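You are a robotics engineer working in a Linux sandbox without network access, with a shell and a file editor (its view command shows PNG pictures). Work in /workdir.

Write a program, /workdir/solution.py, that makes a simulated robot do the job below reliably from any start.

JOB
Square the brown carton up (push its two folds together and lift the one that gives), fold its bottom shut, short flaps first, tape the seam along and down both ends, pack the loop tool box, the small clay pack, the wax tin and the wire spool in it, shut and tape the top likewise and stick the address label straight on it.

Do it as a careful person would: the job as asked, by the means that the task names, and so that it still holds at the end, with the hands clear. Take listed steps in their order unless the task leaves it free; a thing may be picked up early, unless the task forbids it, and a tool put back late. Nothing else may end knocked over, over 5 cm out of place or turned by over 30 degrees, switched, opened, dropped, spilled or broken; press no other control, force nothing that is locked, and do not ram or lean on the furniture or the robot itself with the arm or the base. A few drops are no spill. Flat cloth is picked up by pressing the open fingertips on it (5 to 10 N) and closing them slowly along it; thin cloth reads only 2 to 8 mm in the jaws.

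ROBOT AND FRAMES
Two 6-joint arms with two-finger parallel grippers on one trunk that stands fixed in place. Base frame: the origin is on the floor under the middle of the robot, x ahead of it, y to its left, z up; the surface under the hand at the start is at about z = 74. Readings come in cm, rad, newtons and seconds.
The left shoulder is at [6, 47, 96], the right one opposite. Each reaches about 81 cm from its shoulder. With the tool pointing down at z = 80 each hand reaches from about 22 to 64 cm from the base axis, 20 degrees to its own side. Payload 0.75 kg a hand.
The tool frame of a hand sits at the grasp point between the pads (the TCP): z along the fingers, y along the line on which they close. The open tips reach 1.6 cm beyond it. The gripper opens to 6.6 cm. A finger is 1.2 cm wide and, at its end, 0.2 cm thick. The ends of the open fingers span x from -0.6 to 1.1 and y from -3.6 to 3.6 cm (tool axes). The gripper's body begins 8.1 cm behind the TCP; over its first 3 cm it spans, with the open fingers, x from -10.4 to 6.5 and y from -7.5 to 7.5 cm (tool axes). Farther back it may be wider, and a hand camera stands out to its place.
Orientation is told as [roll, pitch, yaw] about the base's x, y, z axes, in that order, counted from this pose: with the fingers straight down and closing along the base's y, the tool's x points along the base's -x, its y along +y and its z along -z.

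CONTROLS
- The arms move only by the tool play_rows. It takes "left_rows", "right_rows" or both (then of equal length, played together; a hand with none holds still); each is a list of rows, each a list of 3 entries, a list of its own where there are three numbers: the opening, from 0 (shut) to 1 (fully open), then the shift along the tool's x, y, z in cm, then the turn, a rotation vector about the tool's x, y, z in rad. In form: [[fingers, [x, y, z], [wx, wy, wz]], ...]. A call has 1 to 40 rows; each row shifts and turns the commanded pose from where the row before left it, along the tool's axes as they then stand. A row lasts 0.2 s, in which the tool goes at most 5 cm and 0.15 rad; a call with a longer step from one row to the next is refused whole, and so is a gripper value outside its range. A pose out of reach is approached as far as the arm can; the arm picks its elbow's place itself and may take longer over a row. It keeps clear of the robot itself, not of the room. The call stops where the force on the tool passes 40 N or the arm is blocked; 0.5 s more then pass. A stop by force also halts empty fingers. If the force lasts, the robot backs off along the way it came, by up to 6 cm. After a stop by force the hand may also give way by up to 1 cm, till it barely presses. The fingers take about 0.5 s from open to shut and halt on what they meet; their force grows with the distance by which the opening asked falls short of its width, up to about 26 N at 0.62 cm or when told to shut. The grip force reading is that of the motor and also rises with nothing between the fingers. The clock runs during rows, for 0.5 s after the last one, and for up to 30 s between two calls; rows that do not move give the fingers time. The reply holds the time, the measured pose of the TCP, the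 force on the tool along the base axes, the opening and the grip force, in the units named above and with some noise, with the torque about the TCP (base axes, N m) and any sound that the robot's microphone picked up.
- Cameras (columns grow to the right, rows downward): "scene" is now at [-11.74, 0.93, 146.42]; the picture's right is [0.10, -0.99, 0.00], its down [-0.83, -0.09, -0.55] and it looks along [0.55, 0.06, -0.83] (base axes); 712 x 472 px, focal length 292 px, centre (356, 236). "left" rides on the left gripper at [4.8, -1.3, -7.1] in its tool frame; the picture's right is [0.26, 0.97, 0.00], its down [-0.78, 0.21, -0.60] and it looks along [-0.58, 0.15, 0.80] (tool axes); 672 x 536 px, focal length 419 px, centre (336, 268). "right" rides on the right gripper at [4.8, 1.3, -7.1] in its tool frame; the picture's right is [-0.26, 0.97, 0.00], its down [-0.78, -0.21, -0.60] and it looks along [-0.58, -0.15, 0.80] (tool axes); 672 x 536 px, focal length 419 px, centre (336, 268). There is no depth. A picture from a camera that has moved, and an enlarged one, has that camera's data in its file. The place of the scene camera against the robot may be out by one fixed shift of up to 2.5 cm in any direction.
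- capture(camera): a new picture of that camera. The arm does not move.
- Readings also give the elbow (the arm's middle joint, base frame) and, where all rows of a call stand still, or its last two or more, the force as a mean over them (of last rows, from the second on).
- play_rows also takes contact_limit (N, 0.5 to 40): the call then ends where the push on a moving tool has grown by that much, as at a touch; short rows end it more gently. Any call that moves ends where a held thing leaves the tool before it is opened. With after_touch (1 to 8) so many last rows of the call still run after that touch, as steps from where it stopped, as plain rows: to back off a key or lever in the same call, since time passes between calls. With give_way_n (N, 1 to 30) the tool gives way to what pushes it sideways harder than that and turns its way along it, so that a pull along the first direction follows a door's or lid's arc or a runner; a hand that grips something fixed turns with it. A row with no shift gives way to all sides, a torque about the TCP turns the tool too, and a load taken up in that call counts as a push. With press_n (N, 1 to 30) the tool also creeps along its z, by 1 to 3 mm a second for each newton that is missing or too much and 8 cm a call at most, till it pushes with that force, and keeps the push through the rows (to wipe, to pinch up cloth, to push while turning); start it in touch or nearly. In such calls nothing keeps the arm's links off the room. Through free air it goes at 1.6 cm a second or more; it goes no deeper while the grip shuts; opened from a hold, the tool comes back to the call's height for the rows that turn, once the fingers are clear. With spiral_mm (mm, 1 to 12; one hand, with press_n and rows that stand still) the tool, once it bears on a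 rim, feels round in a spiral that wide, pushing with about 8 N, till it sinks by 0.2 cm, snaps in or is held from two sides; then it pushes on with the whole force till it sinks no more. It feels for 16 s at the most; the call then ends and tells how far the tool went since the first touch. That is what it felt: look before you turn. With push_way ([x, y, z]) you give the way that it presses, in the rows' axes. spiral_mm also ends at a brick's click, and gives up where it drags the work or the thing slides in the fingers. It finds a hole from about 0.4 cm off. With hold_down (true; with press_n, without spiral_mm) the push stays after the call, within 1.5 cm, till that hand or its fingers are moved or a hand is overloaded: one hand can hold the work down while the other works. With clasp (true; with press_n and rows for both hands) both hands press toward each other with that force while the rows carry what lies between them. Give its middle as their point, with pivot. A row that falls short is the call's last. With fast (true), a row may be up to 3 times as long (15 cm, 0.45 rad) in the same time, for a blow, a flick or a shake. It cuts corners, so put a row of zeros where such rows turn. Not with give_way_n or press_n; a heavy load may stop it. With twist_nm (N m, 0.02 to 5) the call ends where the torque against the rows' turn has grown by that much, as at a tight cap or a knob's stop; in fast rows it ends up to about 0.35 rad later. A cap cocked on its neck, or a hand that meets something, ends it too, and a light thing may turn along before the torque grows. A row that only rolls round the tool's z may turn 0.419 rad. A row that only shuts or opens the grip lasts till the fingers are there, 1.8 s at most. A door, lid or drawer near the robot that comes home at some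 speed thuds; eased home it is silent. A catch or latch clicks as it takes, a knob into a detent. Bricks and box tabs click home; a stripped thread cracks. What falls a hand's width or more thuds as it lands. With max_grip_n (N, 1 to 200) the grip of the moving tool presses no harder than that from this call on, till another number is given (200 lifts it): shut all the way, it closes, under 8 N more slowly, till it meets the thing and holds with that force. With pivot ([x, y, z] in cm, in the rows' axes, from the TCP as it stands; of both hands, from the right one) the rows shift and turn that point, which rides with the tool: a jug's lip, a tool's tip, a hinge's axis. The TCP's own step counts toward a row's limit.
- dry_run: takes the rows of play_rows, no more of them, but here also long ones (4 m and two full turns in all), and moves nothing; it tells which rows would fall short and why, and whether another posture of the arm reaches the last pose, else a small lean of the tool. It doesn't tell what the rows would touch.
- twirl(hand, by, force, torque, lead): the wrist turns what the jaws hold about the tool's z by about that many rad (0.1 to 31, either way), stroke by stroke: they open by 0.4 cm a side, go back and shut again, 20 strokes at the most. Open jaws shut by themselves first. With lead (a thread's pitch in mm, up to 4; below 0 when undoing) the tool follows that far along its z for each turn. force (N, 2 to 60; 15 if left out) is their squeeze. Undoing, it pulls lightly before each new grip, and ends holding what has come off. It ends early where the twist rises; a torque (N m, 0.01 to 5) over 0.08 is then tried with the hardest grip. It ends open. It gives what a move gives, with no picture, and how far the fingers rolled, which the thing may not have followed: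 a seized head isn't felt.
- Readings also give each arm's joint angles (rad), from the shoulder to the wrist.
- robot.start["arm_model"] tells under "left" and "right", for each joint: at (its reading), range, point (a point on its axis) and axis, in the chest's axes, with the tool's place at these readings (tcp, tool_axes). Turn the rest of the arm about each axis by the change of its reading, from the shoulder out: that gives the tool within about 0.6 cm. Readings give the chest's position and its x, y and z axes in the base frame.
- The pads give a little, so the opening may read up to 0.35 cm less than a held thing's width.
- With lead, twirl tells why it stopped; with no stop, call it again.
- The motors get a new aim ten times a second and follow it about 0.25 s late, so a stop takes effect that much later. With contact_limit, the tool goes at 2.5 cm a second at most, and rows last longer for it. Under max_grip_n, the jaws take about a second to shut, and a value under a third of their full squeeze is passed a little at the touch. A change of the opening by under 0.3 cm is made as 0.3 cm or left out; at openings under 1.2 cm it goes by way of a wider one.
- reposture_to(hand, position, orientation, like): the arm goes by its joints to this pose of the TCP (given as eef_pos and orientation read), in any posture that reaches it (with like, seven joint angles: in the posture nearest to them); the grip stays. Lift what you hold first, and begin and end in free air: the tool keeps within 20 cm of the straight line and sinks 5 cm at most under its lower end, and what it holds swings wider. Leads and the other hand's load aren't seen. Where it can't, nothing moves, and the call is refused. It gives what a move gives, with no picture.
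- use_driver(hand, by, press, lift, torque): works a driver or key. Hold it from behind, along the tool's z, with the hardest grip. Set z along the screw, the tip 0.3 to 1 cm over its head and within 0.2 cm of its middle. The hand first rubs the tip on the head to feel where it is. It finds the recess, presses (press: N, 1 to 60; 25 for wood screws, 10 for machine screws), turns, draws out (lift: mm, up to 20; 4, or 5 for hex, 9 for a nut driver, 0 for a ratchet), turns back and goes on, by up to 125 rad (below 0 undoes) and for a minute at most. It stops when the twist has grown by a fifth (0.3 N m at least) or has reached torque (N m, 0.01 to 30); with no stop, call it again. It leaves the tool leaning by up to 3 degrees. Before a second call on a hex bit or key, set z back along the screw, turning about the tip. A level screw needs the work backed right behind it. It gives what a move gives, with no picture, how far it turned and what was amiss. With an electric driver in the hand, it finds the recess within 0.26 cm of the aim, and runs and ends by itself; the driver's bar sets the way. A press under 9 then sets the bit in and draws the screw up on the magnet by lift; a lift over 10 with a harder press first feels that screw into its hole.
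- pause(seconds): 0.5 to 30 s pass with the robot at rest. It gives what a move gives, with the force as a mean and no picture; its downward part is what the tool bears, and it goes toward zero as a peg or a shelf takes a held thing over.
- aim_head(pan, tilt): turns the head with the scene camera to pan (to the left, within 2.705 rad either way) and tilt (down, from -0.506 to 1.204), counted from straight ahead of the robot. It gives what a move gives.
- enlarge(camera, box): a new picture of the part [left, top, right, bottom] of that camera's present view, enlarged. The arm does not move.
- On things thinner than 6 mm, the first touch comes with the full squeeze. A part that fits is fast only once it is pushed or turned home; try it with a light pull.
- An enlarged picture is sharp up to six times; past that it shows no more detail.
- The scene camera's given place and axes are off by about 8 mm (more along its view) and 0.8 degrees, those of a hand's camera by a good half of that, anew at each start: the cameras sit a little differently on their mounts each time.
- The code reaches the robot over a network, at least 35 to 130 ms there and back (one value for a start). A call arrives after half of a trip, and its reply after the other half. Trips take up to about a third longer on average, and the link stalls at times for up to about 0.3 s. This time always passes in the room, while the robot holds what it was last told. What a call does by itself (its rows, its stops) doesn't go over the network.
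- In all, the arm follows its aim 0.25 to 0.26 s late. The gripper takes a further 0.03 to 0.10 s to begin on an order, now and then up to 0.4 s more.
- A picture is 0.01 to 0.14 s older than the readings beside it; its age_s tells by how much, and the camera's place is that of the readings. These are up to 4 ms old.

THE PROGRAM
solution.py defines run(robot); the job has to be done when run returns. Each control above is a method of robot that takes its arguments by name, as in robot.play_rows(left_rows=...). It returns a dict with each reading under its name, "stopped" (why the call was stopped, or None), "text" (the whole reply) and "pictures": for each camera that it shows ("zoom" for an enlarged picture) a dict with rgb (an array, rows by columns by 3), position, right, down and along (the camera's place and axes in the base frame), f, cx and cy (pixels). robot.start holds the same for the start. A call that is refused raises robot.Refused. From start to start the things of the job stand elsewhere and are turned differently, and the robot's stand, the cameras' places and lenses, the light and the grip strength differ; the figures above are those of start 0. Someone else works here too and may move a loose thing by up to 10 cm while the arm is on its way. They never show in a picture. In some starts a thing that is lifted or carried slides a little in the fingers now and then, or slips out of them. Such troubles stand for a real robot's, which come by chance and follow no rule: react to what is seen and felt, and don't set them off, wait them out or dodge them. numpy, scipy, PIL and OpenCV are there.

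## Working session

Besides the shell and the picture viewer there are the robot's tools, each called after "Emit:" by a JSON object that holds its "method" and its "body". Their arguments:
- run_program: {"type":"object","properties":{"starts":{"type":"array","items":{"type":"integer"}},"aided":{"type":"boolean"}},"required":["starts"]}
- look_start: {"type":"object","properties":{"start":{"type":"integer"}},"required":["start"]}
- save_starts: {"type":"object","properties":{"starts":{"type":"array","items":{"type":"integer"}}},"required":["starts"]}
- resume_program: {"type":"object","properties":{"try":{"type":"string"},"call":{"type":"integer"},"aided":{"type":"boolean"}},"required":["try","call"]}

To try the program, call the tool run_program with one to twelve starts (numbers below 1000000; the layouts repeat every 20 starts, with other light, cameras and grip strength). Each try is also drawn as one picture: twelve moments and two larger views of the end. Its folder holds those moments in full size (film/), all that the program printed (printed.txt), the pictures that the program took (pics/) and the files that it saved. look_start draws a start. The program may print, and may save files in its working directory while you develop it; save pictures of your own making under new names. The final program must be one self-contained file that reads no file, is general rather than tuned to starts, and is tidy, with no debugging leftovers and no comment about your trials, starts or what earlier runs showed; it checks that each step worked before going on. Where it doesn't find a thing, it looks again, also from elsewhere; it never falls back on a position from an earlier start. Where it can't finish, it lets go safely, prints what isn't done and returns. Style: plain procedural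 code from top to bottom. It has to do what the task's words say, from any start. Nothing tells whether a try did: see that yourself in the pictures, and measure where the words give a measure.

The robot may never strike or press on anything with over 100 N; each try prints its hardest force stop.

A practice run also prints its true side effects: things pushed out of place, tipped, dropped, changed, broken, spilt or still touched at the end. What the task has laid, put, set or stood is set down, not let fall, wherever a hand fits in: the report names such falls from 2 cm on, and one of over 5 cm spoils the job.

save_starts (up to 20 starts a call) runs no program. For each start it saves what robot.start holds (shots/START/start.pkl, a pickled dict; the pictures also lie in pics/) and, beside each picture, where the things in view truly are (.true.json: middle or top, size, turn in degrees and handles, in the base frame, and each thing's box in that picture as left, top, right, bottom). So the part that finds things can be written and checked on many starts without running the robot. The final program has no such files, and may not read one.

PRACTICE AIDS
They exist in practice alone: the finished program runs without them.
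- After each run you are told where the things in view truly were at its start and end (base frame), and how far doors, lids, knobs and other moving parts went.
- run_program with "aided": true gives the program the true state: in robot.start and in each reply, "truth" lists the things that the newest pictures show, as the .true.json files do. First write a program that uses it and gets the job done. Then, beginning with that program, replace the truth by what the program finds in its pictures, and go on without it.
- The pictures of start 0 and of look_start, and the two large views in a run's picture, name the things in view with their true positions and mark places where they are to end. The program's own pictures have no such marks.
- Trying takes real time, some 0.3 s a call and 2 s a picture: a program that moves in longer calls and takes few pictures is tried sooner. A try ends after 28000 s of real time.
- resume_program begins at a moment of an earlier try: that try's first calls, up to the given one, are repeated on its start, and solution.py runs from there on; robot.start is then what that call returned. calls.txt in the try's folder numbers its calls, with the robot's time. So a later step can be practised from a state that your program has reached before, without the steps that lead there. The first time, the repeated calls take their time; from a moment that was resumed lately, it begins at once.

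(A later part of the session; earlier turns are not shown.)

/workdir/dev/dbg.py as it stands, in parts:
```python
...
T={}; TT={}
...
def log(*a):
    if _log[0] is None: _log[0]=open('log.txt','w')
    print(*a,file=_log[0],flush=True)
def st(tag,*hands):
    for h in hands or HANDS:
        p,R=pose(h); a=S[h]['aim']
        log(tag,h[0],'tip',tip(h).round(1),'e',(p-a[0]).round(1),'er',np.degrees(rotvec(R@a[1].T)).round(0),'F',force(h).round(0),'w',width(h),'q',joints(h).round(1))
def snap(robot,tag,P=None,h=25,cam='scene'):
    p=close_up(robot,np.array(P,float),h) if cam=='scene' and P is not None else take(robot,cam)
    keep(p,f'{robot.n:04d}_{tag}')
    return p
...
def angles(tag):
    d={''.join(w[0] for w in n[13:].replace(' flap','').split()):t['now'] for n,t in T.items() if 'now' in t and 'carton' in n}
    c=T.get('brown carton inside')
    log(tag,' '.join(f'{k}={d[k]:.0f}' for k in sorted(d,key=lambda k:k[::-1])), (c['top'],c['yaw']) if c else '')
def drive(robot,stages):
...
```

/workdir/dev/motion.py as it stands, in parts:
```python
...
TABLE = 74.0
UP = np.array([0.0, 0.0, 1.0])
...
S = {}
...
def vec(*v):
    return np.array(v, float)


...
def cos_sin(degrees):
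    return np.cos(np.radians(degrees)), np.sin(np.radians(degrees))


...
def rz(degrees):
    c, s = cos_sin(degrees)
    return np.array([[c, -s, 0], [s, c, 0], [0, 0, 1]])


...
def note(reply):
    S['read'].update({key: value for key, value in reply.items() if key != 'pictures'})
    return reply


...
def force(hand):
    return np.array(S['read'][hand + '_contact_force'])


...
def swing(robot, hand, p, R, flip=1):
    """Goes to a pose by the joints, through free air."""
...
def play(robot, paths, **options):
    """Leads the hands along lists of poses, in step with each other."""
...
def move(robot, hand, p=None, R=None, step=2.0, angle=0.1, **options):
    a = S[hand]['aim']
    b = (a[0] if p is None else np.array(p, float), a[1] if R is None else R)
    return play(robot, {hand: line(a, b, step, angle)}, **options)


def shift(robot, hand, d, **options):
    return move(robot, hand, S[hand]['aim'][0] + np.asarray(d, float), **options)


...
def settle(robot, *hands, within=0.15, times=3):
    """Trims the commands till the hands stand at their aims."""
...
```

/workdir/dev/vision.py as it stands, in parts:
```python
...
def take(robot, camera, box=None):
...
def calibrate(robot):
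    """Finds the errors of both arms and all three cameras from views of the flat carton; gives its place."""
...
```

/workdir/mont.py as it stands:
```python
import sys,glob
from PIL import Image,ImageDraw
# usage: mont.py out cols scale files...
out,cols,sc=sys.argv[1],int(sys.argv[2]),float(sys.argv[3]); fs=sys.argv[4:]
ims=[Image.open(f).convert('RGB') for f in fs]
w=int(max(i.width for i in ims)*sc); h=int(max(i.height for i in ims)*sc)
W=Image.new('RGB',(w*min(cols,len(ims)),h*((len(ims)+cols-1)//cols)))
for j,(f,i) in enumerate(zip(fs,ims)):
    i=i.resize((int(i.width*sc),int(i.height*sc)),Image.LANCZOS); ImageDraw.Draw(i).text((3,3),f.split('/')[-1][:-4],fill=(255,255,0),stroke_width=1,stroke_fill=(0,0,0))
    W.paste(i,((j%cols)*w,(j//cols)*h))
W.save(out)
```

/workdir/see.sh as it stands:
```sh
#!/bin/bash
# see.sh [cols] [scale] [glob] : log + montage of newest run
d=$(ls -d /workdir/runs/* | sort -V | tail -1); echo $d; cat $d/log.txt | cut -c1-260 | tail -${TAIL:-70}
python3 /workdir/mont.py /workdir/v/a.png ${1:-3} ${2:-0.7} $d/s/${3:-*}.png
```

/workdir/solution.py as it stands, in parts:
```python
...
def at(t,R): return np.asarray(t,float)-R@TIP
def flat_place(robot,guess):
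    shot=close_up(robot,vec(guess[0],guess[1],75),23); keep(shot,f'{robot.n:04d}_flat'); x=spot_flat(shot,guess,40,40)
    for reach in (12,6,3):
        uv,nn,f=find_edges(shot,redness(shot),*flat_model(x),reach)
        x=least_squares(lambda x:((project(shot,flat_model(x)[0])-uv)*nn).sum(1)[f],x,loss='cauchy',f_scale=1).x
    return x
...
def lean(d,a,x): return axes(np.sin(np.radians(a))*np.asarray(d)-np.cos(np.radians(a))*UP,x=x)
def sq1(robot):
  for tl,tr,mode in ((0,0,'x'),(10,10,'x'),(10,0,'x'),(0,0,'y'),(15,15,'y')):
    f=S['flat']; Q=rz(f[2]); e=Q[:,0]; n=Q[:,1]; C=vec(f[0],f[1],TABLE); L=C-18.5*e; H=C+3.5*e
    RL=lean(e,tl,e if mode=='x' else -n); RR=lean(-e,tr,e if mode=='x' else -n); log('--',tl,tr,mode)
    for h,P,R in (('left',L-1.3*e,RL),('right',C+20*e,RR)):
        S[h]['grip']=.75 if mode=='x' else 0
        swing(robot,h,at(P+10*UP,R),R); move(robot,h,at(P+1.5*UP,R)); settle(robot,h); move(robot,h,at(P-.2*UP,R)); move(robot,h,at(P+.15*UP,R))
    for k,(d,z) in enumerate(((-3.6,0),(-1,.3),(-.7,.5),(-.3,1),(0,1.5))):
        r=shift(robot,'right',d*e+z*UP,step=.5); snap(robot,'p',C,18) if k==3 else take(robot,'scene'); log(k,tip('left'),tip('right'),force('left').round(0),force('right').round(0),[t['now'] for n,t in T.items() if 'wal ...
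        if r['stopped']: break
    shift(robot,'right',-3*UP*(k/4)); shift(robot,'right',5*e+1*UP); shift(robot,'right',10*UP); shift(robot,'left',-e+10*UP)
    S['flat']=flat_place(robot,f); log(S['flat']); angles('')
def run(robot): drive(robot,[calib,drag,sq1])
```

Emit:
{"method": "resume_program", "body": {"try": "016_start6", "call": 77, "aided": true}}

```text
start 6: the program ran to its end; ended at 234 s after 131 calls; force stops 0; side effects: none; picture: runs/018_start6/film.png
truly, at the start (base frame, cm): brown carton middle [43.0, -10.7, 74.2], turned -80.0 degrees; loop tool box middle [42.2, 18.3, 75.2], turned 100.0 degrees; brown carton inside top [38.9, -11.4, 81.8], turned -80.0 degrees; small clay pack middle [31.9, 14.1, 75.6], turned -54.0 degrees; wax tin middle [39.5, 36.2, 75.3], turned -137.0 degrees; wire spool middle [30.4, 30.6, 75.7], turned 36.0 degrees; address label middle [55.0, 20.1, 81.5], turned -83.0 degrees; brown carton left bottom flap middle [34.3, -8.7, 74.8], turned to 0.0 degrees (shut 90.0, open 0.0); lid middle [41.0, 47.5, 84.6], turned -90.0 degrees; brown carton front bottom flap middle [34.5, -12.2, 74.2], turned to 0.0 degrees (shut 90.0, open 0.0); brown carton left wall middle [42.4, -7.2, 74.8], turned to 2.0 degrees (shut 90.0, open 0.0); brown carton left top flap middle [50.5, -5.8, 74.8], turned to 0.0 degrees (shut 90.0, open 0.0); brown carton front top flap middle [51.5, -9.2, 74.2], turned to 0.0 degrees (shut 90.0, open 0.0); shellac tub middle [41.0, 47.5, 79.4], turned -90.0 degrees; brown carton back bottom flap middle [37.1, -27.0, 75.1], turned to 0.0 degrees (shut 90.0, open 0.0); brown carton back wall middle [45.6, -25.5, 75.1], turned to 178.0 degrees (shut 90.0, open 0.0)
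truly, at the end (base frame, cm): brown carton middle [36.1, -1.1, 74.2], turned -82.0 degrees; loop tool box middle [42.2, 18.3, 75.2], turned 100.0 degrees; brown carton inside top [31.9, -1.7, 81.8], turned -82.0 degrees; small clay pack middle [31.3, 16.4, 75.6], turned -50.0 degrees; wax tin middle [39.5, 36.2, 75.3], turned -137.0 degrees; wire spool middle [30.4, 30.6, 75.7], turned 36.0 degrees; address label middle [55.0, 20.1, 81.5], turned -83.0 degrees; brown carton left wall middle [35.6, 2.3, 74.8], turned to 2.0 degrees (shut 90.0, open 0.0); brown carton left top flap middle [43.7, 3.6, 74.8], turned to 0.0 degrees (shut 90.0, open 0.0); brown carton left bottom flap middle [27.4, 1.1, 74.8], turned to 0.0 degrees (shut 90.0, open 0.0); brown carton right wall middle [38.8, -19.5, 74.4], turned to 2.0 degrees (shut 90.0, open 0.0); red tape gun middle [43.4, -43.3, 76.9], turned 5.0 degrees; brown carton back wall middle [38.3, -16.0, 75.1], turned to 178.0 degrees (shut 90.0, open 0.0); brown carton front top flap middle [44.6, 0.1, 74.2], turned to 0.3 degrees (shut 90.0, open 0.0); brown carton front bottom flap middle [27.5, -2.4, 74.2], turned to 0.4 degrees (shut 90.0, open 0.0); brown carton back top flap middle [46.8, -14.7, 75.1], turned to 0.1 degrees (shut 90.0, open 0.0)
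truly, parts that move: brown carton left bottom flap turns from 90 (shut) to 0 (open) degrees: 0 at the start, 0 to 0.1 on the way, 0 at the end; brown carton front bottom flap turns from 90 (shut) to 0 (open) degrees: 0 at the start, 0 to 0.4 on the way, 0.4 at the end; brown carton left wall turns from 90 (shut) to 0 (open) degrees: 2 at the start, 2 to 12 on the way, 2 at the end; brown carton left top flap turns from 90 (shut) to 0 (open) degrees: 0 at the start, 0 to 0.1 on the way, 0 at the end; brown carton front top flap turns from 90 (shut) to 0 (open) degrees: 0 at the start, 0 to 0.3 on the way, 0.3 at the end; brown carton back bottom flap turns from 90 (shut) to 0 (open) degrees: 0 at the start, 0 to 0.1 on the way, 0 at the end; brown carton back wall turns from 90 (shut) to 0 (open) degrees: 178 at the start, 168.1 to 178 on the way, 178 at the end; brown carton back top flap turns from 90 (shut) to 0 (open) degrees: 0 at the start, 0 to 0.1 on the way, 0.1 at the end
```

```bash
cd /workdir && ./see.sh 3 0.6 '*_p'
```

```text
/workdir/runs/018_start6
-- 0 0 x
0 [35.45  7.08 74.4 ] [ 41.46 -31.22  74.16] [0. 6. 2.] [ -5. -21.   9.] [2.0, 2.0, 178.0]
1 [35.59  7.39 74.43] [ 41.43 -30.89  74.16] [-0. 12.  6.] [ -2. -26.   5.] [2.0, 2.0, 178.0]
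2 [35.7   7.68 74.38] [ 41.36 -30.73  74.32] [-2. 14.  7.] [  2. -27.  -3.] [2.8, 2.8, 177.2]
3 [35.7   7.68 74.38] [ 41.36 -30.56  75.1 ] [-1. 16.  7.] [  3. -28.  -3.] [5.6, 5.6, 174.4]
4 [35.73  7.78 74.43] [ 41.28 -30.27  76.71] [-1. 16.  6.] [  3. -25.  -2.] [12.0, 11.9, 168.1]
[ 38.21 -12.46 -81.17]
 bb=0 lb=0 rb=-0 bt=0 lt=0 bw=178 lw=2 rw=2 ([32.0, -5.8, 81.8], -82.0)
-- 10 10 x
0 [35.31  7.42 74.16] [ 41.04 -30.6   74.13] [-0.  7.  5.] [ -8. -24.  10.] [2.0, 2.0, 178.0]
1 [35.4   7.73 74.27] [ 41.21 -30.26  74.26] [-3. 13.  8.] [ -2. -26.   2.] [2.0, 2.0, 178.0]
2 [35.47  7.84 74.26] [ 41.4  -30.19  74.41] [-2. 13.  9.] [  1. -28.  -4.] [2.0, 2.0, 178.0]
3 [35.42  7.9  74.21] [ 41.37 -30.14  75.2 ] [-2. 15.  8.] [  4. -28.  -4.] [2.0, 2.0, 178.0]
4 [35.42  7.9  74.21] [ 41.21 -30.04  76.66] [-2. 13.  7.] [  3. -28.  -3.] [2.0, 2.0, 178.0]
[ 38.22 -12.02 -81.61]
 bb=0 lb=0 rb=0 bt=0 lt=0 bw=178 lw=2 rw=2 ([32.1, -5.4, 81.8], -82.0)
-- 10 0 x
0 [35.75  8.36 74.23] [ 41.04 -29.94  74.07] [ 1. 10.  2.] [ -3. -18.   5.] [2.0, 2.0, 178.0]
1 [35.99  8.75 74.2 ] [ 41.08 -29.59  74.19] [ 0. 15.  5.] [ -4. -22.   2.] [2.0, 2.0, 178.0]
2 [36.1   9.01 74.23] [ 41.01 -29.45  74.43] [-0. 17.  8.] [  3. -24.  -1.] [2.8, 2.8, 177.2]
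3 [36.1   9.01 74.23] [ 40.91 -29.28  75.12] [-1. 17.  8.] [  3. -23.  -3.] [5.5, 5.5, 174.5]
4 [36.09  9.1  74.18] [ 40.91 -29.03  76.8 ] [ 0. 14.  5.] [  1. -22.  -1.] [11.8, 11.8, 168.2]
[ 38.39 -11.22 -81.78]
 fb=0 lb=0 rb=0 ft=0 lt=0 bw=178 lw=2 rw=2 ([32.3, -4.5, 81.8], -82.0)
-- 0 0 y
0 [35.96  8.84 74.4 ] [ 41.21 -28.75  74.23] [ 2.  2. -0.] [ -6. -14.   6.] [2.0, 2.0, 178.0]
1 [36.14  9.37 74.28] [ 41.   -28.31  74.23] [ 1.  9. -2.] [ -4. -17.   2.] [2.0, 2.0, 178.0]
2 [36.23  9.54 74.33] [ 40.99 -28.04  74.45] [ 1. 11. -0.] [  0. -18.  -3.] [2.0, 2.0, 178.0]
3 [36.28  9.69 74.31] [ 40.97 -27.9   75.23] [ 2. 12.  0.] [  2. -19.  -4.] [2.0, 2.0, 178.0]
4 [36.29  9.7  74.31] [ 40.98 -27.82  76.9 ] [ 1. 11. -0.] [  1. -18.  -3.] [2.0, 2.0, 178.0]
[ 38.3   -9.99 -81.49]
 fb=0 lb=0 rb=0 ft=0 lt=0 bw=178 lw=2 rw=2 ([32.1, -3.3, 81.8], -82.0)
-- 15 15 y
0 [35.72  9.74 74.93] [ 41.06 -27.36  74.06] [0. 0. 8.] [ -8. -15.   8.] [2.0, 2.0, 178.0]
1 [35.84 10.44 74.7 ] [ 41.06 -26.66  74.12] [-1.  7.  8.] [  0. -15.   2.] [2.0, 2.0, 178.0]
2 [35.88 10.76 74.6 ] [ 40.98 -26.44  74.24] [ 0. 12.  9.] [ -0. -18.  -4.] [2.0, 2.0, 178.0]
3 [35.86 10.8  74.59] [ 40.82 -26.37  74.82] [-0. 12.  8.] [  1. -19.  -5.] [2.0, 2.0, 178.0]
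4 [35.86 10.8  74.59] [ 40.94 -26.22  76.64] [ 1. 12.  9.] [  2. -17.  -4.] [2.0, 2.0, 178.0]
[ 38.1   -8.36 -81.  ]
 fb=0 lb=0 rb=0 ft=0 lt=0 bw=178 lw=2 rw=2 ([31.9, -1.7, 81.8], -82.0)
== done sq1 call 208 t 234.1
```

```bash
cd /workdir
python3 - <<'EOF'
s=open('solution.py').read()
s=s[:s.index('def sq1')]+'''def sq1(robot):
    f=S['flat']; Q=rz(f[2]); e=Q[:,0]; n=Q[:,1]; C=vec(f[0],f[1],TABLE); L=C-18.5*e; H=C+3.5*e
    RL=lean(e,30,e); RR=lean(-e,0,e)
    for h,P,R in (('left',L-1.0*e+.2*UP,RL),('right',C+20*e,RR)):
        S[h]['grip']=.75
        swing(robot,h,at(P+10*UP,R),R); move(robot,h,at(P+1.5*UP,R)); settle(robot,h); move(robot,h,at(P-.2*UP,R)); move(robot,h,at(P+.15*UP,R))
    def arc(a): 
        d=np.interp(a,[2,10,30],[4,3.5,1]); c,s=cos_sin(a); return at(H+(15*c+.6-d)*e+(15*s-.4)*UP,RR),RR
    move(robot,'right',*arc(2),step=1)
    for a0,a1 in ((2,15),(15,40),(40,65),(65,80),(80,90),(90,100)):
        play(robot,{'right':[arc(a) for a in np.linspace(a0,a1,6)[1:]]})
        st(a1); snap(robot,f'a{a1}',C+5*UP,22); angles(a1)
    for k in range(3):
        shift(robot,'right',3*e); note(robot.pause(seconds=1)); snap(robot,f'rel',C+5*UP,22); angles('rel')
def run(robot): drive(robot,[calib,drag,sq1])
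'''
open('solution.py','w').write(s)
EOF
```

```text
(no output)
```

Emit:
{"method": "resume_program", "body": {"try": "016_start6", "call": 77, "aided": true}}

```text
start 6: the program ran to its end; ended at 134 s after 31 calls; force stops 0; side effects: none; picture: runs/019_start6/film.png
truly, at the start (base frame, cm): brown carton middle [43.0, -10.7, 74.2], turned -80.0 degrees; loop tool box middle [42.2, 18.3, 75.2], turned 100.0 degrees; brown carton inside top [38.9, -11.4, 81.8], turned -80.0 degrees; small clay pack middle [31.9, 14.1, 75.6], turned -54.0 degrees; wax tin middle [39.5, 36.2, 75.3], turned -137.0 degrees; wire spool middle [30.4, 30.6, 75.7], turned 36.0 degrees; address label middle [55.0, 20.1, 81.5], turned -83.0 degrees; brown carton left bottom flap middle [34.3, -8.7, 74.8], turned to 0.0 degrees (shut 90.0, open 0.0); lid middle [41.0, 47.5, 84.6], turned -90.0 degrees; brown carton front bottom flap middle [34.5, -12.2, 74.2], turned to 0.0 degrees (shut 90.0, open 0.0); brown carton left wall middle [42.4, -7.2, 74.8], turned to 2.0 degrees (shut 90.0, open 0.0); brown carton left top flap middle [50.5, -5.8, 74.8], turned to 0.0 degrees (shut 90.0, open 0.0); brown carton front top flap middle [51.5, -9.2, 74.2], turned to 0.0 degrees (shut 90.0, open 0.0); shellac tub middle [41.0, 47.5, 79.4], turned -90.0 degrees; brown carton back bottom flap middle [37.1, -27.0, 75.1], turned to 0.0 degrees (shut 90.0, open 0.0); brown carton back wall middle [45.6, -25.5, 75.1], turned to 178.0 degrees (shut 90.0, open 0.0)
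truly, at the end (base frame, cm): brown carton middle [36.4, -5.1, 74.2], turned -80.0 degrees; loop tool box middle [42.2, 18.3, 75.2], turned 100.0 degrees; brown carton inside top [32.2, -5.8, 81.8], turned -80.0 degrees; small clay pack middle [31.9, 14.1, 75.6], turned -54.0 degrees; wax tin middle [39.5, 36.2, 75.3], turned -137.0 degrees; wire spool middle [30.4, 30.6, 75.7], turned 36.0 degrees; address label middle [55.0, 20.1, 81.5], turned -83.0 degrees; brown carton left wall middle [35.8, -1.6, 74.8], turned to 2.0 degrees (shut 90.0, open 0.0); brown carton left top flap middle [43.9, -0.2, 74.8], turned to 0.0 degrees (shut 90.0, open 0.0); brown carton left bottom flap middle [27.7, -3.0, 74.8], turned to 0.0 degrees (shut 90.0, open 0.0); brown carton back wall middle [38.9, -19.8, 75.1], turned to 178.0 degrees (shut 90.0, open 0.0); brown carton front top flap middle [44.9, -3.6, 74.2], turned to 0.0 degrees (shut 90.0, open 0.0); brown carton front bottom flap middle [27.9, -6.5, 74.2], turned to 0.0 degrees (shut 90.0, open 0.0); brown carton back bottom flap middle [30.3, -21.3, 75.1], turned to 0.2 degrees (shut 90.0, open 0.0); brown carton back top flap middle [47.4, -18.4, 75.1], turned to 0.2 degrees (shut 90.0, open 0.0); red tape gun middle [43.4, -43.3, 76.9], turned 5.0 degrees
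truly, parts that move: brown carton left bottom flap turns from 90 (shut) to 0 (open) degrees: 0 at the start, 0 to 0 on the way, 0 at the end; brown carton front bottom flap turns from 90 (shut) to 0 (open) degrees: 0 at the start, 0 to 0 on the way, 0 at the end; brown carton left wall turns from 90 (shut) to 0 (open) degrees: 2 at the start, 2 to 2 on the way, 2 at the end; brown carton left top flap turns from 90 (shut) to 0 (open) degrees: 0 at the start, 0 to 0 on the way, 0 at the end; brown carton front top flap turns from 90 (shut) to 0 (open) degrees: 0 at the start, 0 to 0 on the way, 0 at the end; brown carton back bottom flap turns from 90 (shut) to 0 (open) degrees: 0 at the start, 0 to 0.2 on the way, 0.2 at the end; brown carton back wall turns from 90 (shut) to 0 (open) degrees: 178 at the start, 178 to 178 on the way, 178 at the end; brown carton back top flap turns from 90 (shut) to 0 (open) degrees: 0 at the start, 0 to 0.2 on the way, 0.2 at the end
```

```bash
cd /workdir && ./see.sh 3 0.6
```

```text
/workdir/runs/019_start6
15 l tip [35.9  7.2 74.6] e [0.7 0.6 0.2] er [ 0. -1. -1.] F [-1. 16.  7.] w 5.03 q [0.8 0.6 1.9 1.  0.4 1.7]
15 r tip [ 41.4 -30.8  76.9] e [ 0.7 -2.5 -0.6] er [-2.  1. -1.] F [  3. -18.  -3.] w 5.0 q [ 0.4  0.5  1.9 -0.   0.8 -1.2]
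15 bb=0 lb=0 rb=0 bt=0 lt=0 bw=178 lw=2 rw=2 ([32.2, -4.6, 82.7], -82.0)
40 l tip [35.3  6.6 74.6] e [0.1 0.1 0.3] er [-0. -0. -0.] F [-1.  1. -1.] w 5.0 q [0.8 0.6 1.9 1.  0.4 1.7]
40 r tip [ 40.7 -27.2  82.9] e [ 0.1 -0.1 -0.3] er [ 0.  0. -0.] F [-1. -1. -4.] w 5.0 q [ 0.5  0.3  1.9  0.   0.9 -1.2]
40 bb=0 lb=0 rb=0 bt=0 ft=0 lt=0 bw=178 lw=2 rw=2 ([32.2, -5.8, 81.8], -80.0)
65 l tip [35.4  6.6 74.7] e [0.2 0.  0.3] er [-0. -0. -0.] F [-0.  1. -1.] w 5.0 q [0.8 0.6 1.9 1.  0.4 1.7]
65 r tip [ 39.9 -22.1  87.2] e [ 0.2 -0.  -0. ] er [ 0.  0. -1.] F [-6. -4. -0.] w 5.0 q [ 0.6  0.3  1.7  0.   1.1 -1.1]
65 bb=0 fb=0 lb=0 rb=0 ft=0 lt=0 bw=178 lw=2 rw=2 ([32.2, -5.8, 81.8], -80.0)
80 l tip [35.4  6.5 74.7] e [ 0.2 -0.   0.4] er [-0. -0. -0.] F [ 0.  1. -1.] w 5.0 q [0.8 0.6 1.9 1.  0.4 1.7]
80 r tip [ 39.3 -18.4  88.3] e [ 0.2 -0.1 -0.1] er [ 1.  0. -1.] F [-5. -5. -1.] w 5.0 q [ 0.7  0.4  1.6  0.   1.2 -1. ]
80 bb=0 fb=0 lb=0 bt=0 ft=0 lt=0 bw=178 lw=2 rw=2 ([32.2, -5.8, 81.8], -80.0)
90 l tip [35.4  6.5 74.7] e [ 0.2 -0.   0.4] er [-0. -0. -0.] F [-0.  0. -2.] w 5.0 q [0.8 0.6 1.9 1.  0.4 1.7]
90 r tip [ 38.9 -15.8  88.7] e [ 0.2 -0.   0.1] er [ 1. -0. -1.] F [-6. -5.  0.] w 5.0 q [ 0.8  0.4  1.5  0.   1.2 -1. ]
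90 bb=0 fb=0 lb=0 bt=0 ft=0 lt=0 bw=178 lw=2 rw=2 ([32.2, -5.8, 81.8], -80.0)
100 l tip [35.5  6.4 74.8] e [ 0.3 -0.1  0.4] er [-0. -0. -0.] F [ 0.  1. -1.] w 5.0 q [0.8 0.6 1.9 1.  0.4 1.7]
100 r tip [ 38.4 -13.2  88.4] e [ 0.1 -0.   0.1] er [ 1. -0. -0.] F [-6. -5. -2.] w 5.0 q [ 0.8  0.5  1.5  0.   1.2 -0.9]
100 bb=0 fb=0 lb=0 bt=0 ft=0 lt=0 bw=178 lw=2 rw=2 ([32.2, -5.8, 81.8], -80.0)
rel bb=0 fb=0 lb=0 bt=0 ft=0 lt=0 bw=178 lw=2 rw=2 ([32.2, -5.8, 81.8], -80.0)
rel bb=0 fb=0 lb=0 bt=0 ft=0 lt=0 bw=178 lw=2 rw=2 ([32.2, -5.8, 81.8], -80.0)
rel bb=0 fb=0 lb=0 rb=0 ft=0 lt=0 bw=178 lw=2 rw=2 ([32.2, -5.8, 81.8], -80.0)
== done sq1 call 108 t 133.6
```

View /workdir/v/a.png

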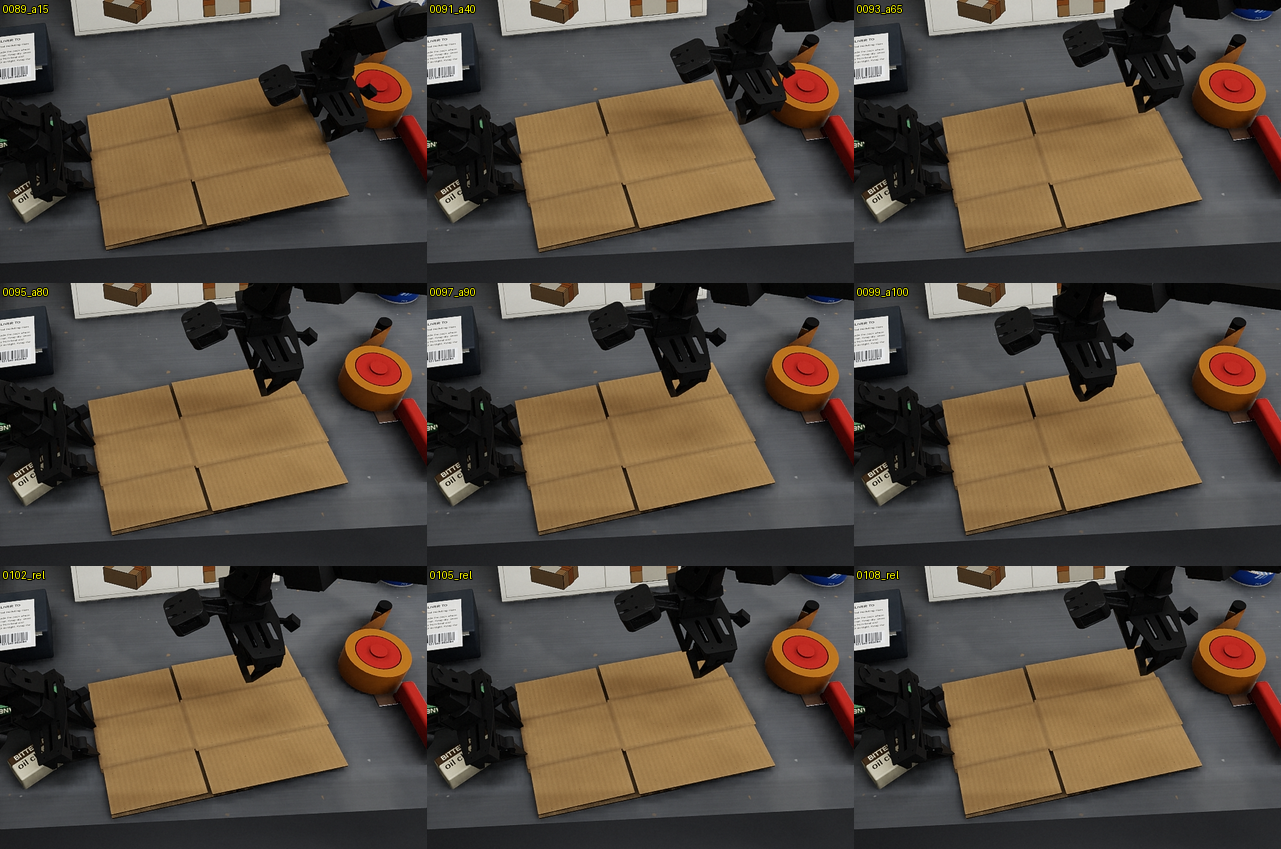

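```bash
cd /workdir && ls runs | tail -3 && cat solution.py && python3 - <<'EOF'
import sys; sys.path.insert(0,'/workdir/dev')
from dbg import *
import glob
fs=sorted(glob.glob('runs/018_start6/s/*_p.png'))
im=[cv2.imread(f) for f in fs]
cv2.imwrite('v/a.png',np.hstack([im[0],im[3]]))
EOF
```

```text
017_start6
018_start6
019_start6
import sys; sys.path.insert(0,'/workdir/dev')
from dbg import *
def at(t,R): return np.asarray(t,float)-R@TIP
def flat_place(robot,guess):
    shot=close_up(robot,vec(guess[0],guess[1],75),23); keep(shot,f'{robot.n:04d}_flat'); x=spot_flat(shot,guess,40,40)
    for reach in (12,6,3):
        uv,nn,f=find_edges(shot,redness(shot),*flat_model(x),reach)
        x=least_squares(lambda x:((project(shot,flat_model(x)[0])-uv)*nn).sum(1)[f],x,loss='cauchy',f_scale=1).x
    return x
def calib(robot):
    S['flat']=calibrate(robot); log(S['flat'],S['fit'])
def drag(robot):
    f=S['flat']; R=axes([0,.2,-1],x=[-1,0,0]); P=vec(f[0],f[1]-2,75.2)
    swing(robot,'right',at(P+[0,0,12],R),R); move(robot,'right',at(P+[0,0,2],R)); st('pre','right'); settle(robot,'right'); st('pre','right')
    for z in (1,.5,0,-.5,-1):
        move(robot,'right',at(P+[0,0,z],R)); st(f'z{z}','right')
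    shift(robot,'right',[-8,5,0],step=1); st('dragged','right')
    shift(robot,'right',[0,0,12]); swing(robot,'right',PARK['right'],DOWN)
    S['flat']=flat_place(robot,f); log(S['flat']); angles('')
def lean(d,a,x): return axes(np.sin(np.radians(a))*np.asarray(d)-np.cos(np.radians(a))*UP,x=x)
def sq1(robot):
    f=S['flat']; Q=rz(f[2]); e=Q[:,0]; n=Q[:,1]; C=vec(f[0],f[1],TABLE); L=C-18.5*e; H=C+3.5*e
    RL=lean(e,30,e); RR=lean(-e,0,e)
    for h,P,R in (('left',L-1.0*e+.2*UP,RL),('right',C+20*e,RR)):
        S[h]['grip']=.75
        swing(robot,h,at(P+10*UP,R),R); move(robot,h,at(P+1.5*UP,R)); settle(robot,h); move(robot,h,at(P-.2*UP,R)); move(robot,h,at(P+.15*UP,R))
    def arc(a): 
        d=np.interp(a,[2,10,30],[4,3.5,1]); c,s=cos_sin(a); return at(H+(15*c+.6-d)*e+(15*s-.4)*UP,RR),RR
    move(robot,'right',*arc(2),step=1)
    for a0,a1 in ((2,15),(15,40),(40,65),(65,80),(80,90),(90,100)):
        play(robot,{'right':[arc(a) for a in np.linspace(a0,a1,6)[1:]]})
        st(a1); snap(robot,f'a{a1}',C+5*UP,22); angles(a1)
    for k in range(3):
        shift(robot,'right',3*e); note(robot.pause(seconds=1)); snap(robot,f'rel',C+5*UP,22); angles('rel')
def run(robot): drive(robot,[calib,drag,sq1])
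```

View /workdir/v/a.png

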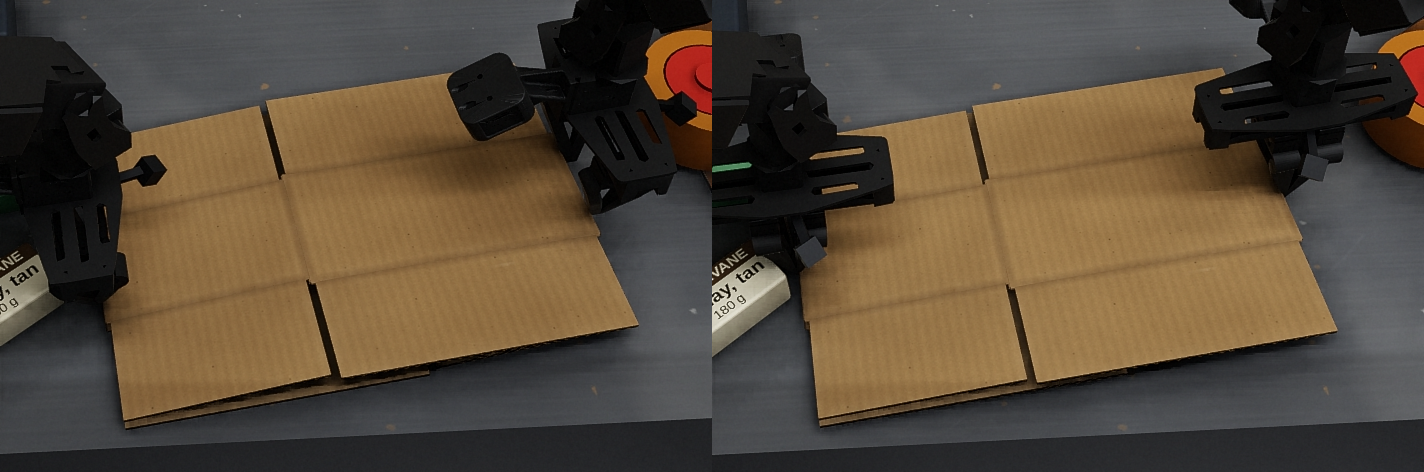

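```bash
cd /workdir && python3 - <<'EOF'
s=open('solution.py').read()
s=s[:s.index('def sq1')]+'''def sq1(robot):
  for tl,tr,pre in ((30,-12,3.5),(15,-12,3.5),(0,-12,3.5),(-10,-12,3.5),(15,0,3.5),(30,0,4.5),(0,0,2.2),(0,-12,2.2),(15,-12,2.2),(0,10,3.5),(10,-5,1.4)):
    f=S['flat']; Q=rz(f[2]); e=Q[:,0]; n=Q[:,1]; C=vec(f[0],f[1],TABLE); L=C-18.5*e; H=C+3.5*e
    RL=lean(e,tl,e); RR=lean(-e,tr,e)
    for h,P,R in (('left',L-1.2*e+.15*UP,RL),('right',C+20*e,RR)):
        S[h]['grip']=.75
        swing(robot,h,at(P+5*UP,R),R); move(robot,h,at(P+1.5*UP,R)); settle(robot,h); move(robot,h,at(P-.2*UP,R)); move(robot,h,at(P+.15*UP,R))
    shift(robot,'left',1.2*e,step=.5)
    shift(robot,'right',-(.3+pre)*e,step=.7); F0=force('right')@e,force('left')@e; z0=tip('left')[2],tip('right')[2]
    shift(robot,'right',3*UP-.3*e,step=.4); take(robot,'scene'); log(tl,tr,pre,np.round(F0),np.round(z0,1),round(force('right')@e),[t['now'] for n,t in T.items() if 'wall' in n][:1])
    shift(robot,'right',-3*UP); shift(robot,'right',5*e+1*UP); shift(robot,'right',4*UP); shift(robot,'left',-e+5*UP)
    S['flat']=flat_place(robot,f)
def run(robot): drive(robot,[calib,drag,sq1])
'''
open('solution.py','w').write(s)
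EOF
```

```text
(no output)
```

Emit:
{"method": "resume_program", "body": {"try": "016_start6", "call": 77, "aided": true}}

```text
start 6: the program ran to its end; ended at 330 s after 218 calls; force stops 0; side effects: none; picture: runs/020_start6/film.png
truly, at the start (base frame, cm): brown carton middle [43.0, -10.7, 74.2], turned -80.0 degrees; loop tool box middle [42.2, 18.3, 75.2], turned 100.0 degrees; brown carton inside top [38.9, -11.4, 81.8], turned -80.0 degrees; small clay pack middle [31.9, 14.1, 75.6], turned -54.0 degrees; wax tin middle [39.5, 36.2, 75.3], turned -137.0 degrees; wire spool middle [30.4, 30.6, 75.7], turned 36.0 degrees; address label middle [55.0, 20.1, 81.5], turned -83.0 degrees; brown carton left bottom flap middle [34.3, -8.7, 74.8], turned to 0.0 degrees (shut 90.0, open 0.0); lid middle [41.0, 47.5, 84.6], turned -90.0 degrees; brown carton front bottom flap middle [34.5, -12.2, 74.2], turned to 0.0 degrees (shut 90.0, open 0.0); brown carton left wall middle [42.4, -7.2, 74.8], turned to 2.0 degrees (shut 90.0, open 0.0); brown carton left top flap middle [50.5, -5.8, 74.8], turned to 0.0 degrees (shut 90.0, open 0.0); brown carton front top flap middle [51.5, -9.2, 74.2], turned to 0.0 degrees (shut 90.0, open 0.0); shellac tub middle [41.0, 47.5, 79.4], turned -90.0 degrees; brown carton back bottom flap middle [37.1, -27.0, 75.1], turned to 0.0 degrees (shut 90.0, open 0.0); brown carton back wall middle [45.6, -25.5, 75.1], turned to 178.0 degrees (shut 90.0, open 0.0)
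truly, at the end (base frame, cm): brown carton middle [37.5, -9.7, 74.2], turned -79.0 degrees; loop tool box middle [42.2, 18.3, 75.2], turned 100.0 degrees; brown carton inside top [33.4, -10.5, 81.8], turned -79.0 degrees; small clay pack middle [31.9, 14.1, 75.6], turned -54.0 degrees; wax tin middle [39.5, 36.2, 75.3], turned -137.0 degrees; wire spool middle [30.4, 30.6, 75.7], turned 36.0 degrees; address label middle [55.0, 20.1, 81.5], turned -83.0 degrees; red tape gun middle [43.6, -45.5, 76.9], turned 3.0 degrees; brown carton left wall middle [36.9, -6.3, 74.8], turned to 2.0 degrees (shut 90.0, open 0.0); brown carton right wall middle [40.9, -27.9, 74.4], turned to 2.0 degrees (shut 90.0, open 0.0); brown carton left top flap middle [45.0, -4.7, 74.8], turned to 0.0 degrees (shut 90.0, open 0.0); brown carton left bottom flap middle [28.8, -7.8, 74.8], turned to 0.1 degrees (shut 90.0, open 0.0); brown carton back wall middle [40.2, -24.4, 75.1], turned to 178.0 degrees (shut 90.0, open 0.0); brown carton front top flap middle [46.0, -8.1, 74.2], turned to 0.2 degrees (shut 90.0, open 0.0); brown carton front bottom flap middle [29.0, -11.3, 74.2], turned to 0.1 degrees (shut 90.0, open 0.0); brown carton back top flap middle [48.7, -22.9, 75.1], turned to 0.3 degrees (shut 90.0, open 0.0)
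truly, parts that move: brown carton left bottom flap turns from 90 (shut) to 0 (open) degrees: 0 at the start, 0 to 0.1 on the way, 0.1 at the end; brown carton front bottom flap turns from 90 (shut) to 0 (open) degrees: 0 at the start, 0 to 0.2 on the way, 0.1 at the end; brown carton left wall turns from 90 (shut) to 0 (open) degrees: 2 at the start, 2 to 10.4 on the way, 2 at the end; brown carton left top flap turns from 90 (shut) to 0 (open) degrees: 0 at the start, -0.1 to 0 on the way, 0 at the end; brown carton front top flap turns from 90 (shut) to 0 (open) degrees: 0 at the start, 0 to 0.4 on the way, 0.2 at the end; brown carton back bottom flap turns from 90 (shut) to 0 (open) degrees: 0 at the start, 0 to 0.3 on the way, 0.3 at the end; brown carton back wall turns from 90 (shut) to 0 (open) degrees: 178 at the start, 169.5 to 178 on the way, 178 at the end; brown carton back top flap turns from 90 (shut) to 0 (open) degrees: 0 at the start, 0 to 0.3 on the way, 0.3 at the end
```

```bash
cd /workdir && ./see.sh 3 0.6 '*_flat'
```

```text
/workdir/runs/020_start6
30 -12 3.5 [ 30. -21.] [74.4 74.2] 26 [10.4]
15 -12 3.5 [ 31. -18.] [74.2 74.3] 26 [10.3]
0 -12 3.5 [ 18. -12.] [74.9 74.4] 10 [2.0]
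-10 -12 3.5 [ 28. -22.] [74.5 74.4] 23 [2.0]
15 0 3.5 [ 31. -19.] [74.7 74.1] 28 [2.0]
30 0 4.5 [ 32. -19.] [74.6 74.1] 31 [2.0]
0 0 2.2 [ 12. -11.] [74.9 74.3] 12 [2.0]
0 -12 2.2 [ 22. -18.] [74.4 74.3] 21 [2.0]
15 -12 2.2 [ 21. -13.] [74.7 74.3] 19 [2.0]
0 10 3.5 [ 26. -19.] [74.3 74.3] 24 [2.0]
10 -5 1.4 [ 17. -15.] [74.3 74.3] 14 [2.0]
== done sq1 call 295 t 330.0
```

```bash
cd /workdir && python3 - <<'EOF'
s=open('solution.py').read()
s=s[:s.index('def sq1')]+'''def sq1(robot):
  for tl,tr,hr in ((30,-12,0),(15,-12,0),(5,-12,0),(-8,-12,0),(15,-25,0),(15,-5,0),(15,2,0),(15,10,0),(15,30,.35),(15,30,.55),(38,-12,0),(22,-12,0)):
    f=S['flat']; Q=rz(f[2]); e=Q[:,0]; n=Q[:,1]; C=vec(f[0],f[1],TABLE); L=C-18.5*e; H=C+3.5*e
    RL=lean(e,tl,e); RR=lean(-e,tr,e)
    for h,P,R in (('left',L-1.3*e+.6*abs(np.sin(np.radians(tl)))*UP,RL),('right',C+20*e+.6*abs(np.sin(np.radians(tr)))*UP,RR)):
        S[h]['grip']=.75
        swing(robot,h,at(P+5*UP,R),R); move(robot,h,at(P+1.2*UP,R)); settle(robot,h); move(robot,h,at(P+(hr*(h=='right')-.25)*UP,R),step=.5)
    shift(robot,'left',1.2*e,step=.5); shift(robot,'right',-1.7*e,step=.7); z0=tip('left')[2],tip('right')[2]
    shift(robot,'right',1.3*UP-.3*e,step=.4); out=[]
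    for k in range(7):
        take(robot,'scene'); a=[t['now'] for n,t in T.items() if 'wall' in n and t['now']<90][0]; out.append((round(force('right')@e),round(-force('left')@e),a))
        if a>3 or force('right')@e>31: break
        shift(robot,'right',-.6*e+.05*UP,step=.4)
    log(tl,tr,hr,np.round(z0,1),tip('right')[2].round(1),out)
    shift(robot,'right',-1*UP); shift(robot,'right',5*e+.5*UP); shift(robot,'right',4*UP); shift(robot,'left',-e+5*UP)
    S['flat']=flat_place(robot,f)
def run(robot): drive(robot,[calib,drag,sq1])
'''
open('solution.py','w').write(s)
EOF
```

```text
(no output)
```

Emit:
{"method": "resume_program", "body": {"try": "016_start6", "call": 77, "aided": true}}

```text
start 6: the program ran to its end; ended at 355 s after 272 calls; force stops 0; side effects: kit gun was pushed out of place; picture: runs/021_start6/film.png
truly, at the start (base frame, cm): brown carton middle [43.0, -10.7, 74.2], turned -80.0 degrees; loop tool box middle [42.2, 18.3, 75.2], turned 100.0 degrees; brown carton inside top [38.9, -11.4, 81.8], turned -80.0 degrees; small clay pack middle [31.9, 14.1, 75.6], turned -54.0 degrees; wax tin middle [39.5, 36.2, 75.3], turned -137.0 degrees; wire spool middle [30.4, 30.6, 75.7], turned 36.0 degrees; address label middle [55.0, 20.1, 81.5], turned -83.0 degrees; brown carton left bottom flap middle [34.3, -8.7, 74.8], turned to 0.0 degrees (shut 90.0, open 0.0); lid middle [41.0, 47.5, 84.6], turned -90.0 degrees; brown carton front bottom flap middle [34.5, -12.2, 74.2], turned to 0.0 degrees (shut 90.0, open 0.0); brown carton left wall middle [42.4, -7.2, 74.8], turned to 2.0 degrees (shut 90.0, open 0.0); brown carton left top flap middle [50.5, -5.8, 74.8], turned to 0.0 degrees (shut 90.0, open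 0.0); brown carton front top flap middle [51.5, -9.2, 74.2], turned to 0.0 degrees (shut 90.0, open 0.0); shellac tub middle [41.0, 47.5, 79.4], turned -90.0 degrees; brown carton back bottom flap middle [37.1, -27.0, 75.1], turned to 0.0 degrees (shut 90.0, open 0.0); brown carton back wall middle [45.6, -25.5, 75.1], turned to 178.0 degrees (shut 90.0, open 0.0)
truly, at the end (base frame, cm): brown carton middle [37.4, -23.5, 74.2], turned -83.0 degrees; loop tool box middle [42.2, 18.3, 75.2], turned 100.0 degrees; brown carton inside top [33.2, -24.0, 81.8], turned -83.0 degrees; small clay pack middle [31.9, 14.1, 75.6], turned -54.0 degrees; wax tin middle [39.5, 36.2, 75.3], turned -137.0 degrees; wire spool middle [30.4, 30.6, 75.7], turned 36.0 degrees; address label middle [55.0, 20.1, 81.5], turned -83.0 degrees; red tape gun middle [46.9, -55.6, 76.9], turned -12.0 degrees; brown carton left wall middle [36.9, -20.0, 74.8], turned to 2.0 degrees (shut 90.0, open 0.0); brown carton right wall middle [39.7, -41.9, 74.4], turned to 2.0 degrees (shut 90.0, open 0.0); brown carton left top flap middle [45.1, -19.0, 74.8], turned to -0.1 degrees (shut 90.0, open 0.0); brown carton left bottom flap middle [28.7, -21.0, 74.8], turned to -0.0 degrees (shut 90.0, open 0.0); brown carton right top flap middle [47.9, -40.8, 74.5], turned to 0.3 degrees (shut 90.0, open 0.0); clay slip tub middle [41.0, -67.0, 79.4], turned -90.0 degrees; brown carton back wall middle [39.2, -38.4, 75.1], turned to 178.0 degrees (shut 90.0, open 0.0); lid middle [41.0, -67.0, 84.6], turned -90.0 degrees
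truly, parts that move: brown carton left bottom flap turns from 90 (shut) to 0 (open) degrees: 0 at the start, 0 to 0 on the way, -0 at the end; brown carton front bottom flap turns from 90 (shut) to 0 (open) degrees: 0 at the start, 0 to 0.4 on the way, 0.3 at the end; brown carton left wall turns from 90 (shut) to 0 (open) degrees: 2 at the start, 2 to 6.2 on the way, 2 at the end; brown carton left top flap turns from 90 (shut) to 0 (open) degrees: 0 at the start, -0.1 to 0 on the way, -0.1 at the end; brown carton front top flap turns from 90 (shut) to 0 (open) degrees: 0 at the start, 0 to 0.5 on the way, 0.3 at the end; brown carton back bottom flap turns from 90 (shut) to 0 (open) degrees: 0 at the start, 0 to 0.1 on the way, 0.1 at the end; brown carton back wall turns from 90 (shut) to 0 (open) degrees: 178 at the start, 173.8 to 178 on the way, 178 at the end; brown carton back top flap turns from 90 (shut) to 0 (open) degrees: 0 at the start, 0 to 0.1 on the way, 0 at the end
```

```bash
cd /workdir && ./see.sh 3 0.6 '*_flat'
```

```text
/workdir/runs/021_start6
30 -12 0 [74.4 74.1] 75.3 [(13, 13, 2.0), (18, 15, 3.1)]
15 -12 0 [74.2 74.2] 74.8 [(16, 15, 2.0), (21, 18, 4.1)]
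5 -12 0 [74.2 74.2] 75.0 [(16, 16, 2.0), (24, 15, 2.0), (29, 17, 2.0), (31, 20, 2.0)]
-8 -12 0 [74.2 74.1] 75.2 [(16, 20, 2.0), (24, 19, 2.0), (29, 20, 2.0), (31, 20, 2.0), (33, 21, 2.0)]
15 -25 0 [74.3 74.3] 75.7 [(11, 14, 2.0), (2, 7, 2.0), (3, 8, 2.0), (3, 7, 2.0), (3, 6, 2.0), (3, 4, 2.0), (3, 5, 2.0)]
15 -5 0 [74.2 74.1] 74.9 [(17, 17, 2.3), (23, 19, 5.1)]
15 2 0 [74.2 74. ] 74.9 [(17, 18, 5.5)]
15 10 0 [74.3 74.1] 75.0 [(16, 17, 5.2)]
15 30 0.35 [74.2 74.9] 75.6 [(3, 6, 2.0), (4, 5, 2.0), (3, 6, 2.0), (2, 5, 2.0), (2, 4, 2.0), (2, 5, 2.0), (3, 4, 2.0)]
15 30 0.55 [74.2 74.9] 75.7 [(2, 9, 2.0), (2, 8, 2.0), (3, 8, 2.0), (2, 9, 2.0), (3, 9, 2.0), (2, 9, 2.0), (3, 7, 2.0)]
38 -12 0 [74.5 74.2] 75.5 [(21, 20, 2.0), (28, 22, 2.0), (31, 23, 2.0), (32, 24, 2.0)]
22 -12 0 [74.3 74.1] 75.2 [(19, 21, 6.2)]
== done sq1 call 349 t 354.4
```

```bash
cd /workdir
python3 - <<'EOF'
s=open('solution.py').read()
s=s[:s.index('def sq1')]+'''def sq1(robot):
    f=S['flat']; Q=rz(f[2]); e=Q[:,0]; n=Q[:,1]; C=vec(f[0],f[1],TABLE); L=C-18.5*e; H=C+3.5*e
    RL=lean(e,20,e); RR=lean(-e,4,e)
    for h,P,R in (('left',L-1.3*e+.2*UP,RL),('right',C+20*e,RR)):
        S[h]['grip']=.75
        swing(robot,h,at(P+5*UP,R),R); move(robot,h,at(P+1.2*UP,R)); settle(robot,h); move(robot,h,at(P-.25*UP,R),step=.5)
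    shift(robot,'left',1.2*e,step=.5)
    def arc(a): 
        d=np.interp(a,[2,10,30,60],[2.6,2.9,1.2,.5]); c,s=cos_sin(a); return at(H+(15*c+.6-d)*e+(15*s-np.interp(a,[2,30,60],[.6,.6,1.5]))*UP,RR),RR
    def stop(a):
        R=lean(e,np.interp(a,[25,50],[20,38]),e); return at(L-np.interp(a,[25,50],[.1,.5])*e+np.interp(a,[25,50],[0,.2])*UP,R),R
    move(robot,'right',*arc(2),step=.7)
    for a0,a1 in ((2,10),(10,25),(25,50),(50,70),(70,80),(80,90),(90,100)):
        A=np.linspace(a0,a1,7)[1:]
        play(robot,{'right':[arc(a) for a in A],**({'left':[stop(a) for a in A]} if a0==25 else {})})
        st(a1); snap(robot,f'a{a1}',C+5*UP,22); angles(a1)
    S.update(C=C,e=e,n=n,L=L,H=H)
def sq2(robot):
    C,e=S['C'],S['e']
    for k in range(3):
        shift(robot,'right',3*e-1*UP); note(robot.pause(seconds=1)); snap(robot,f'rel',C+5*UP,22); angles('rel')
def run(robot): drive(robot,[calib,drag,sq1,sq2])
'''
open('solution.py','w').write(s)
EOF
```

```text
(no output)
```

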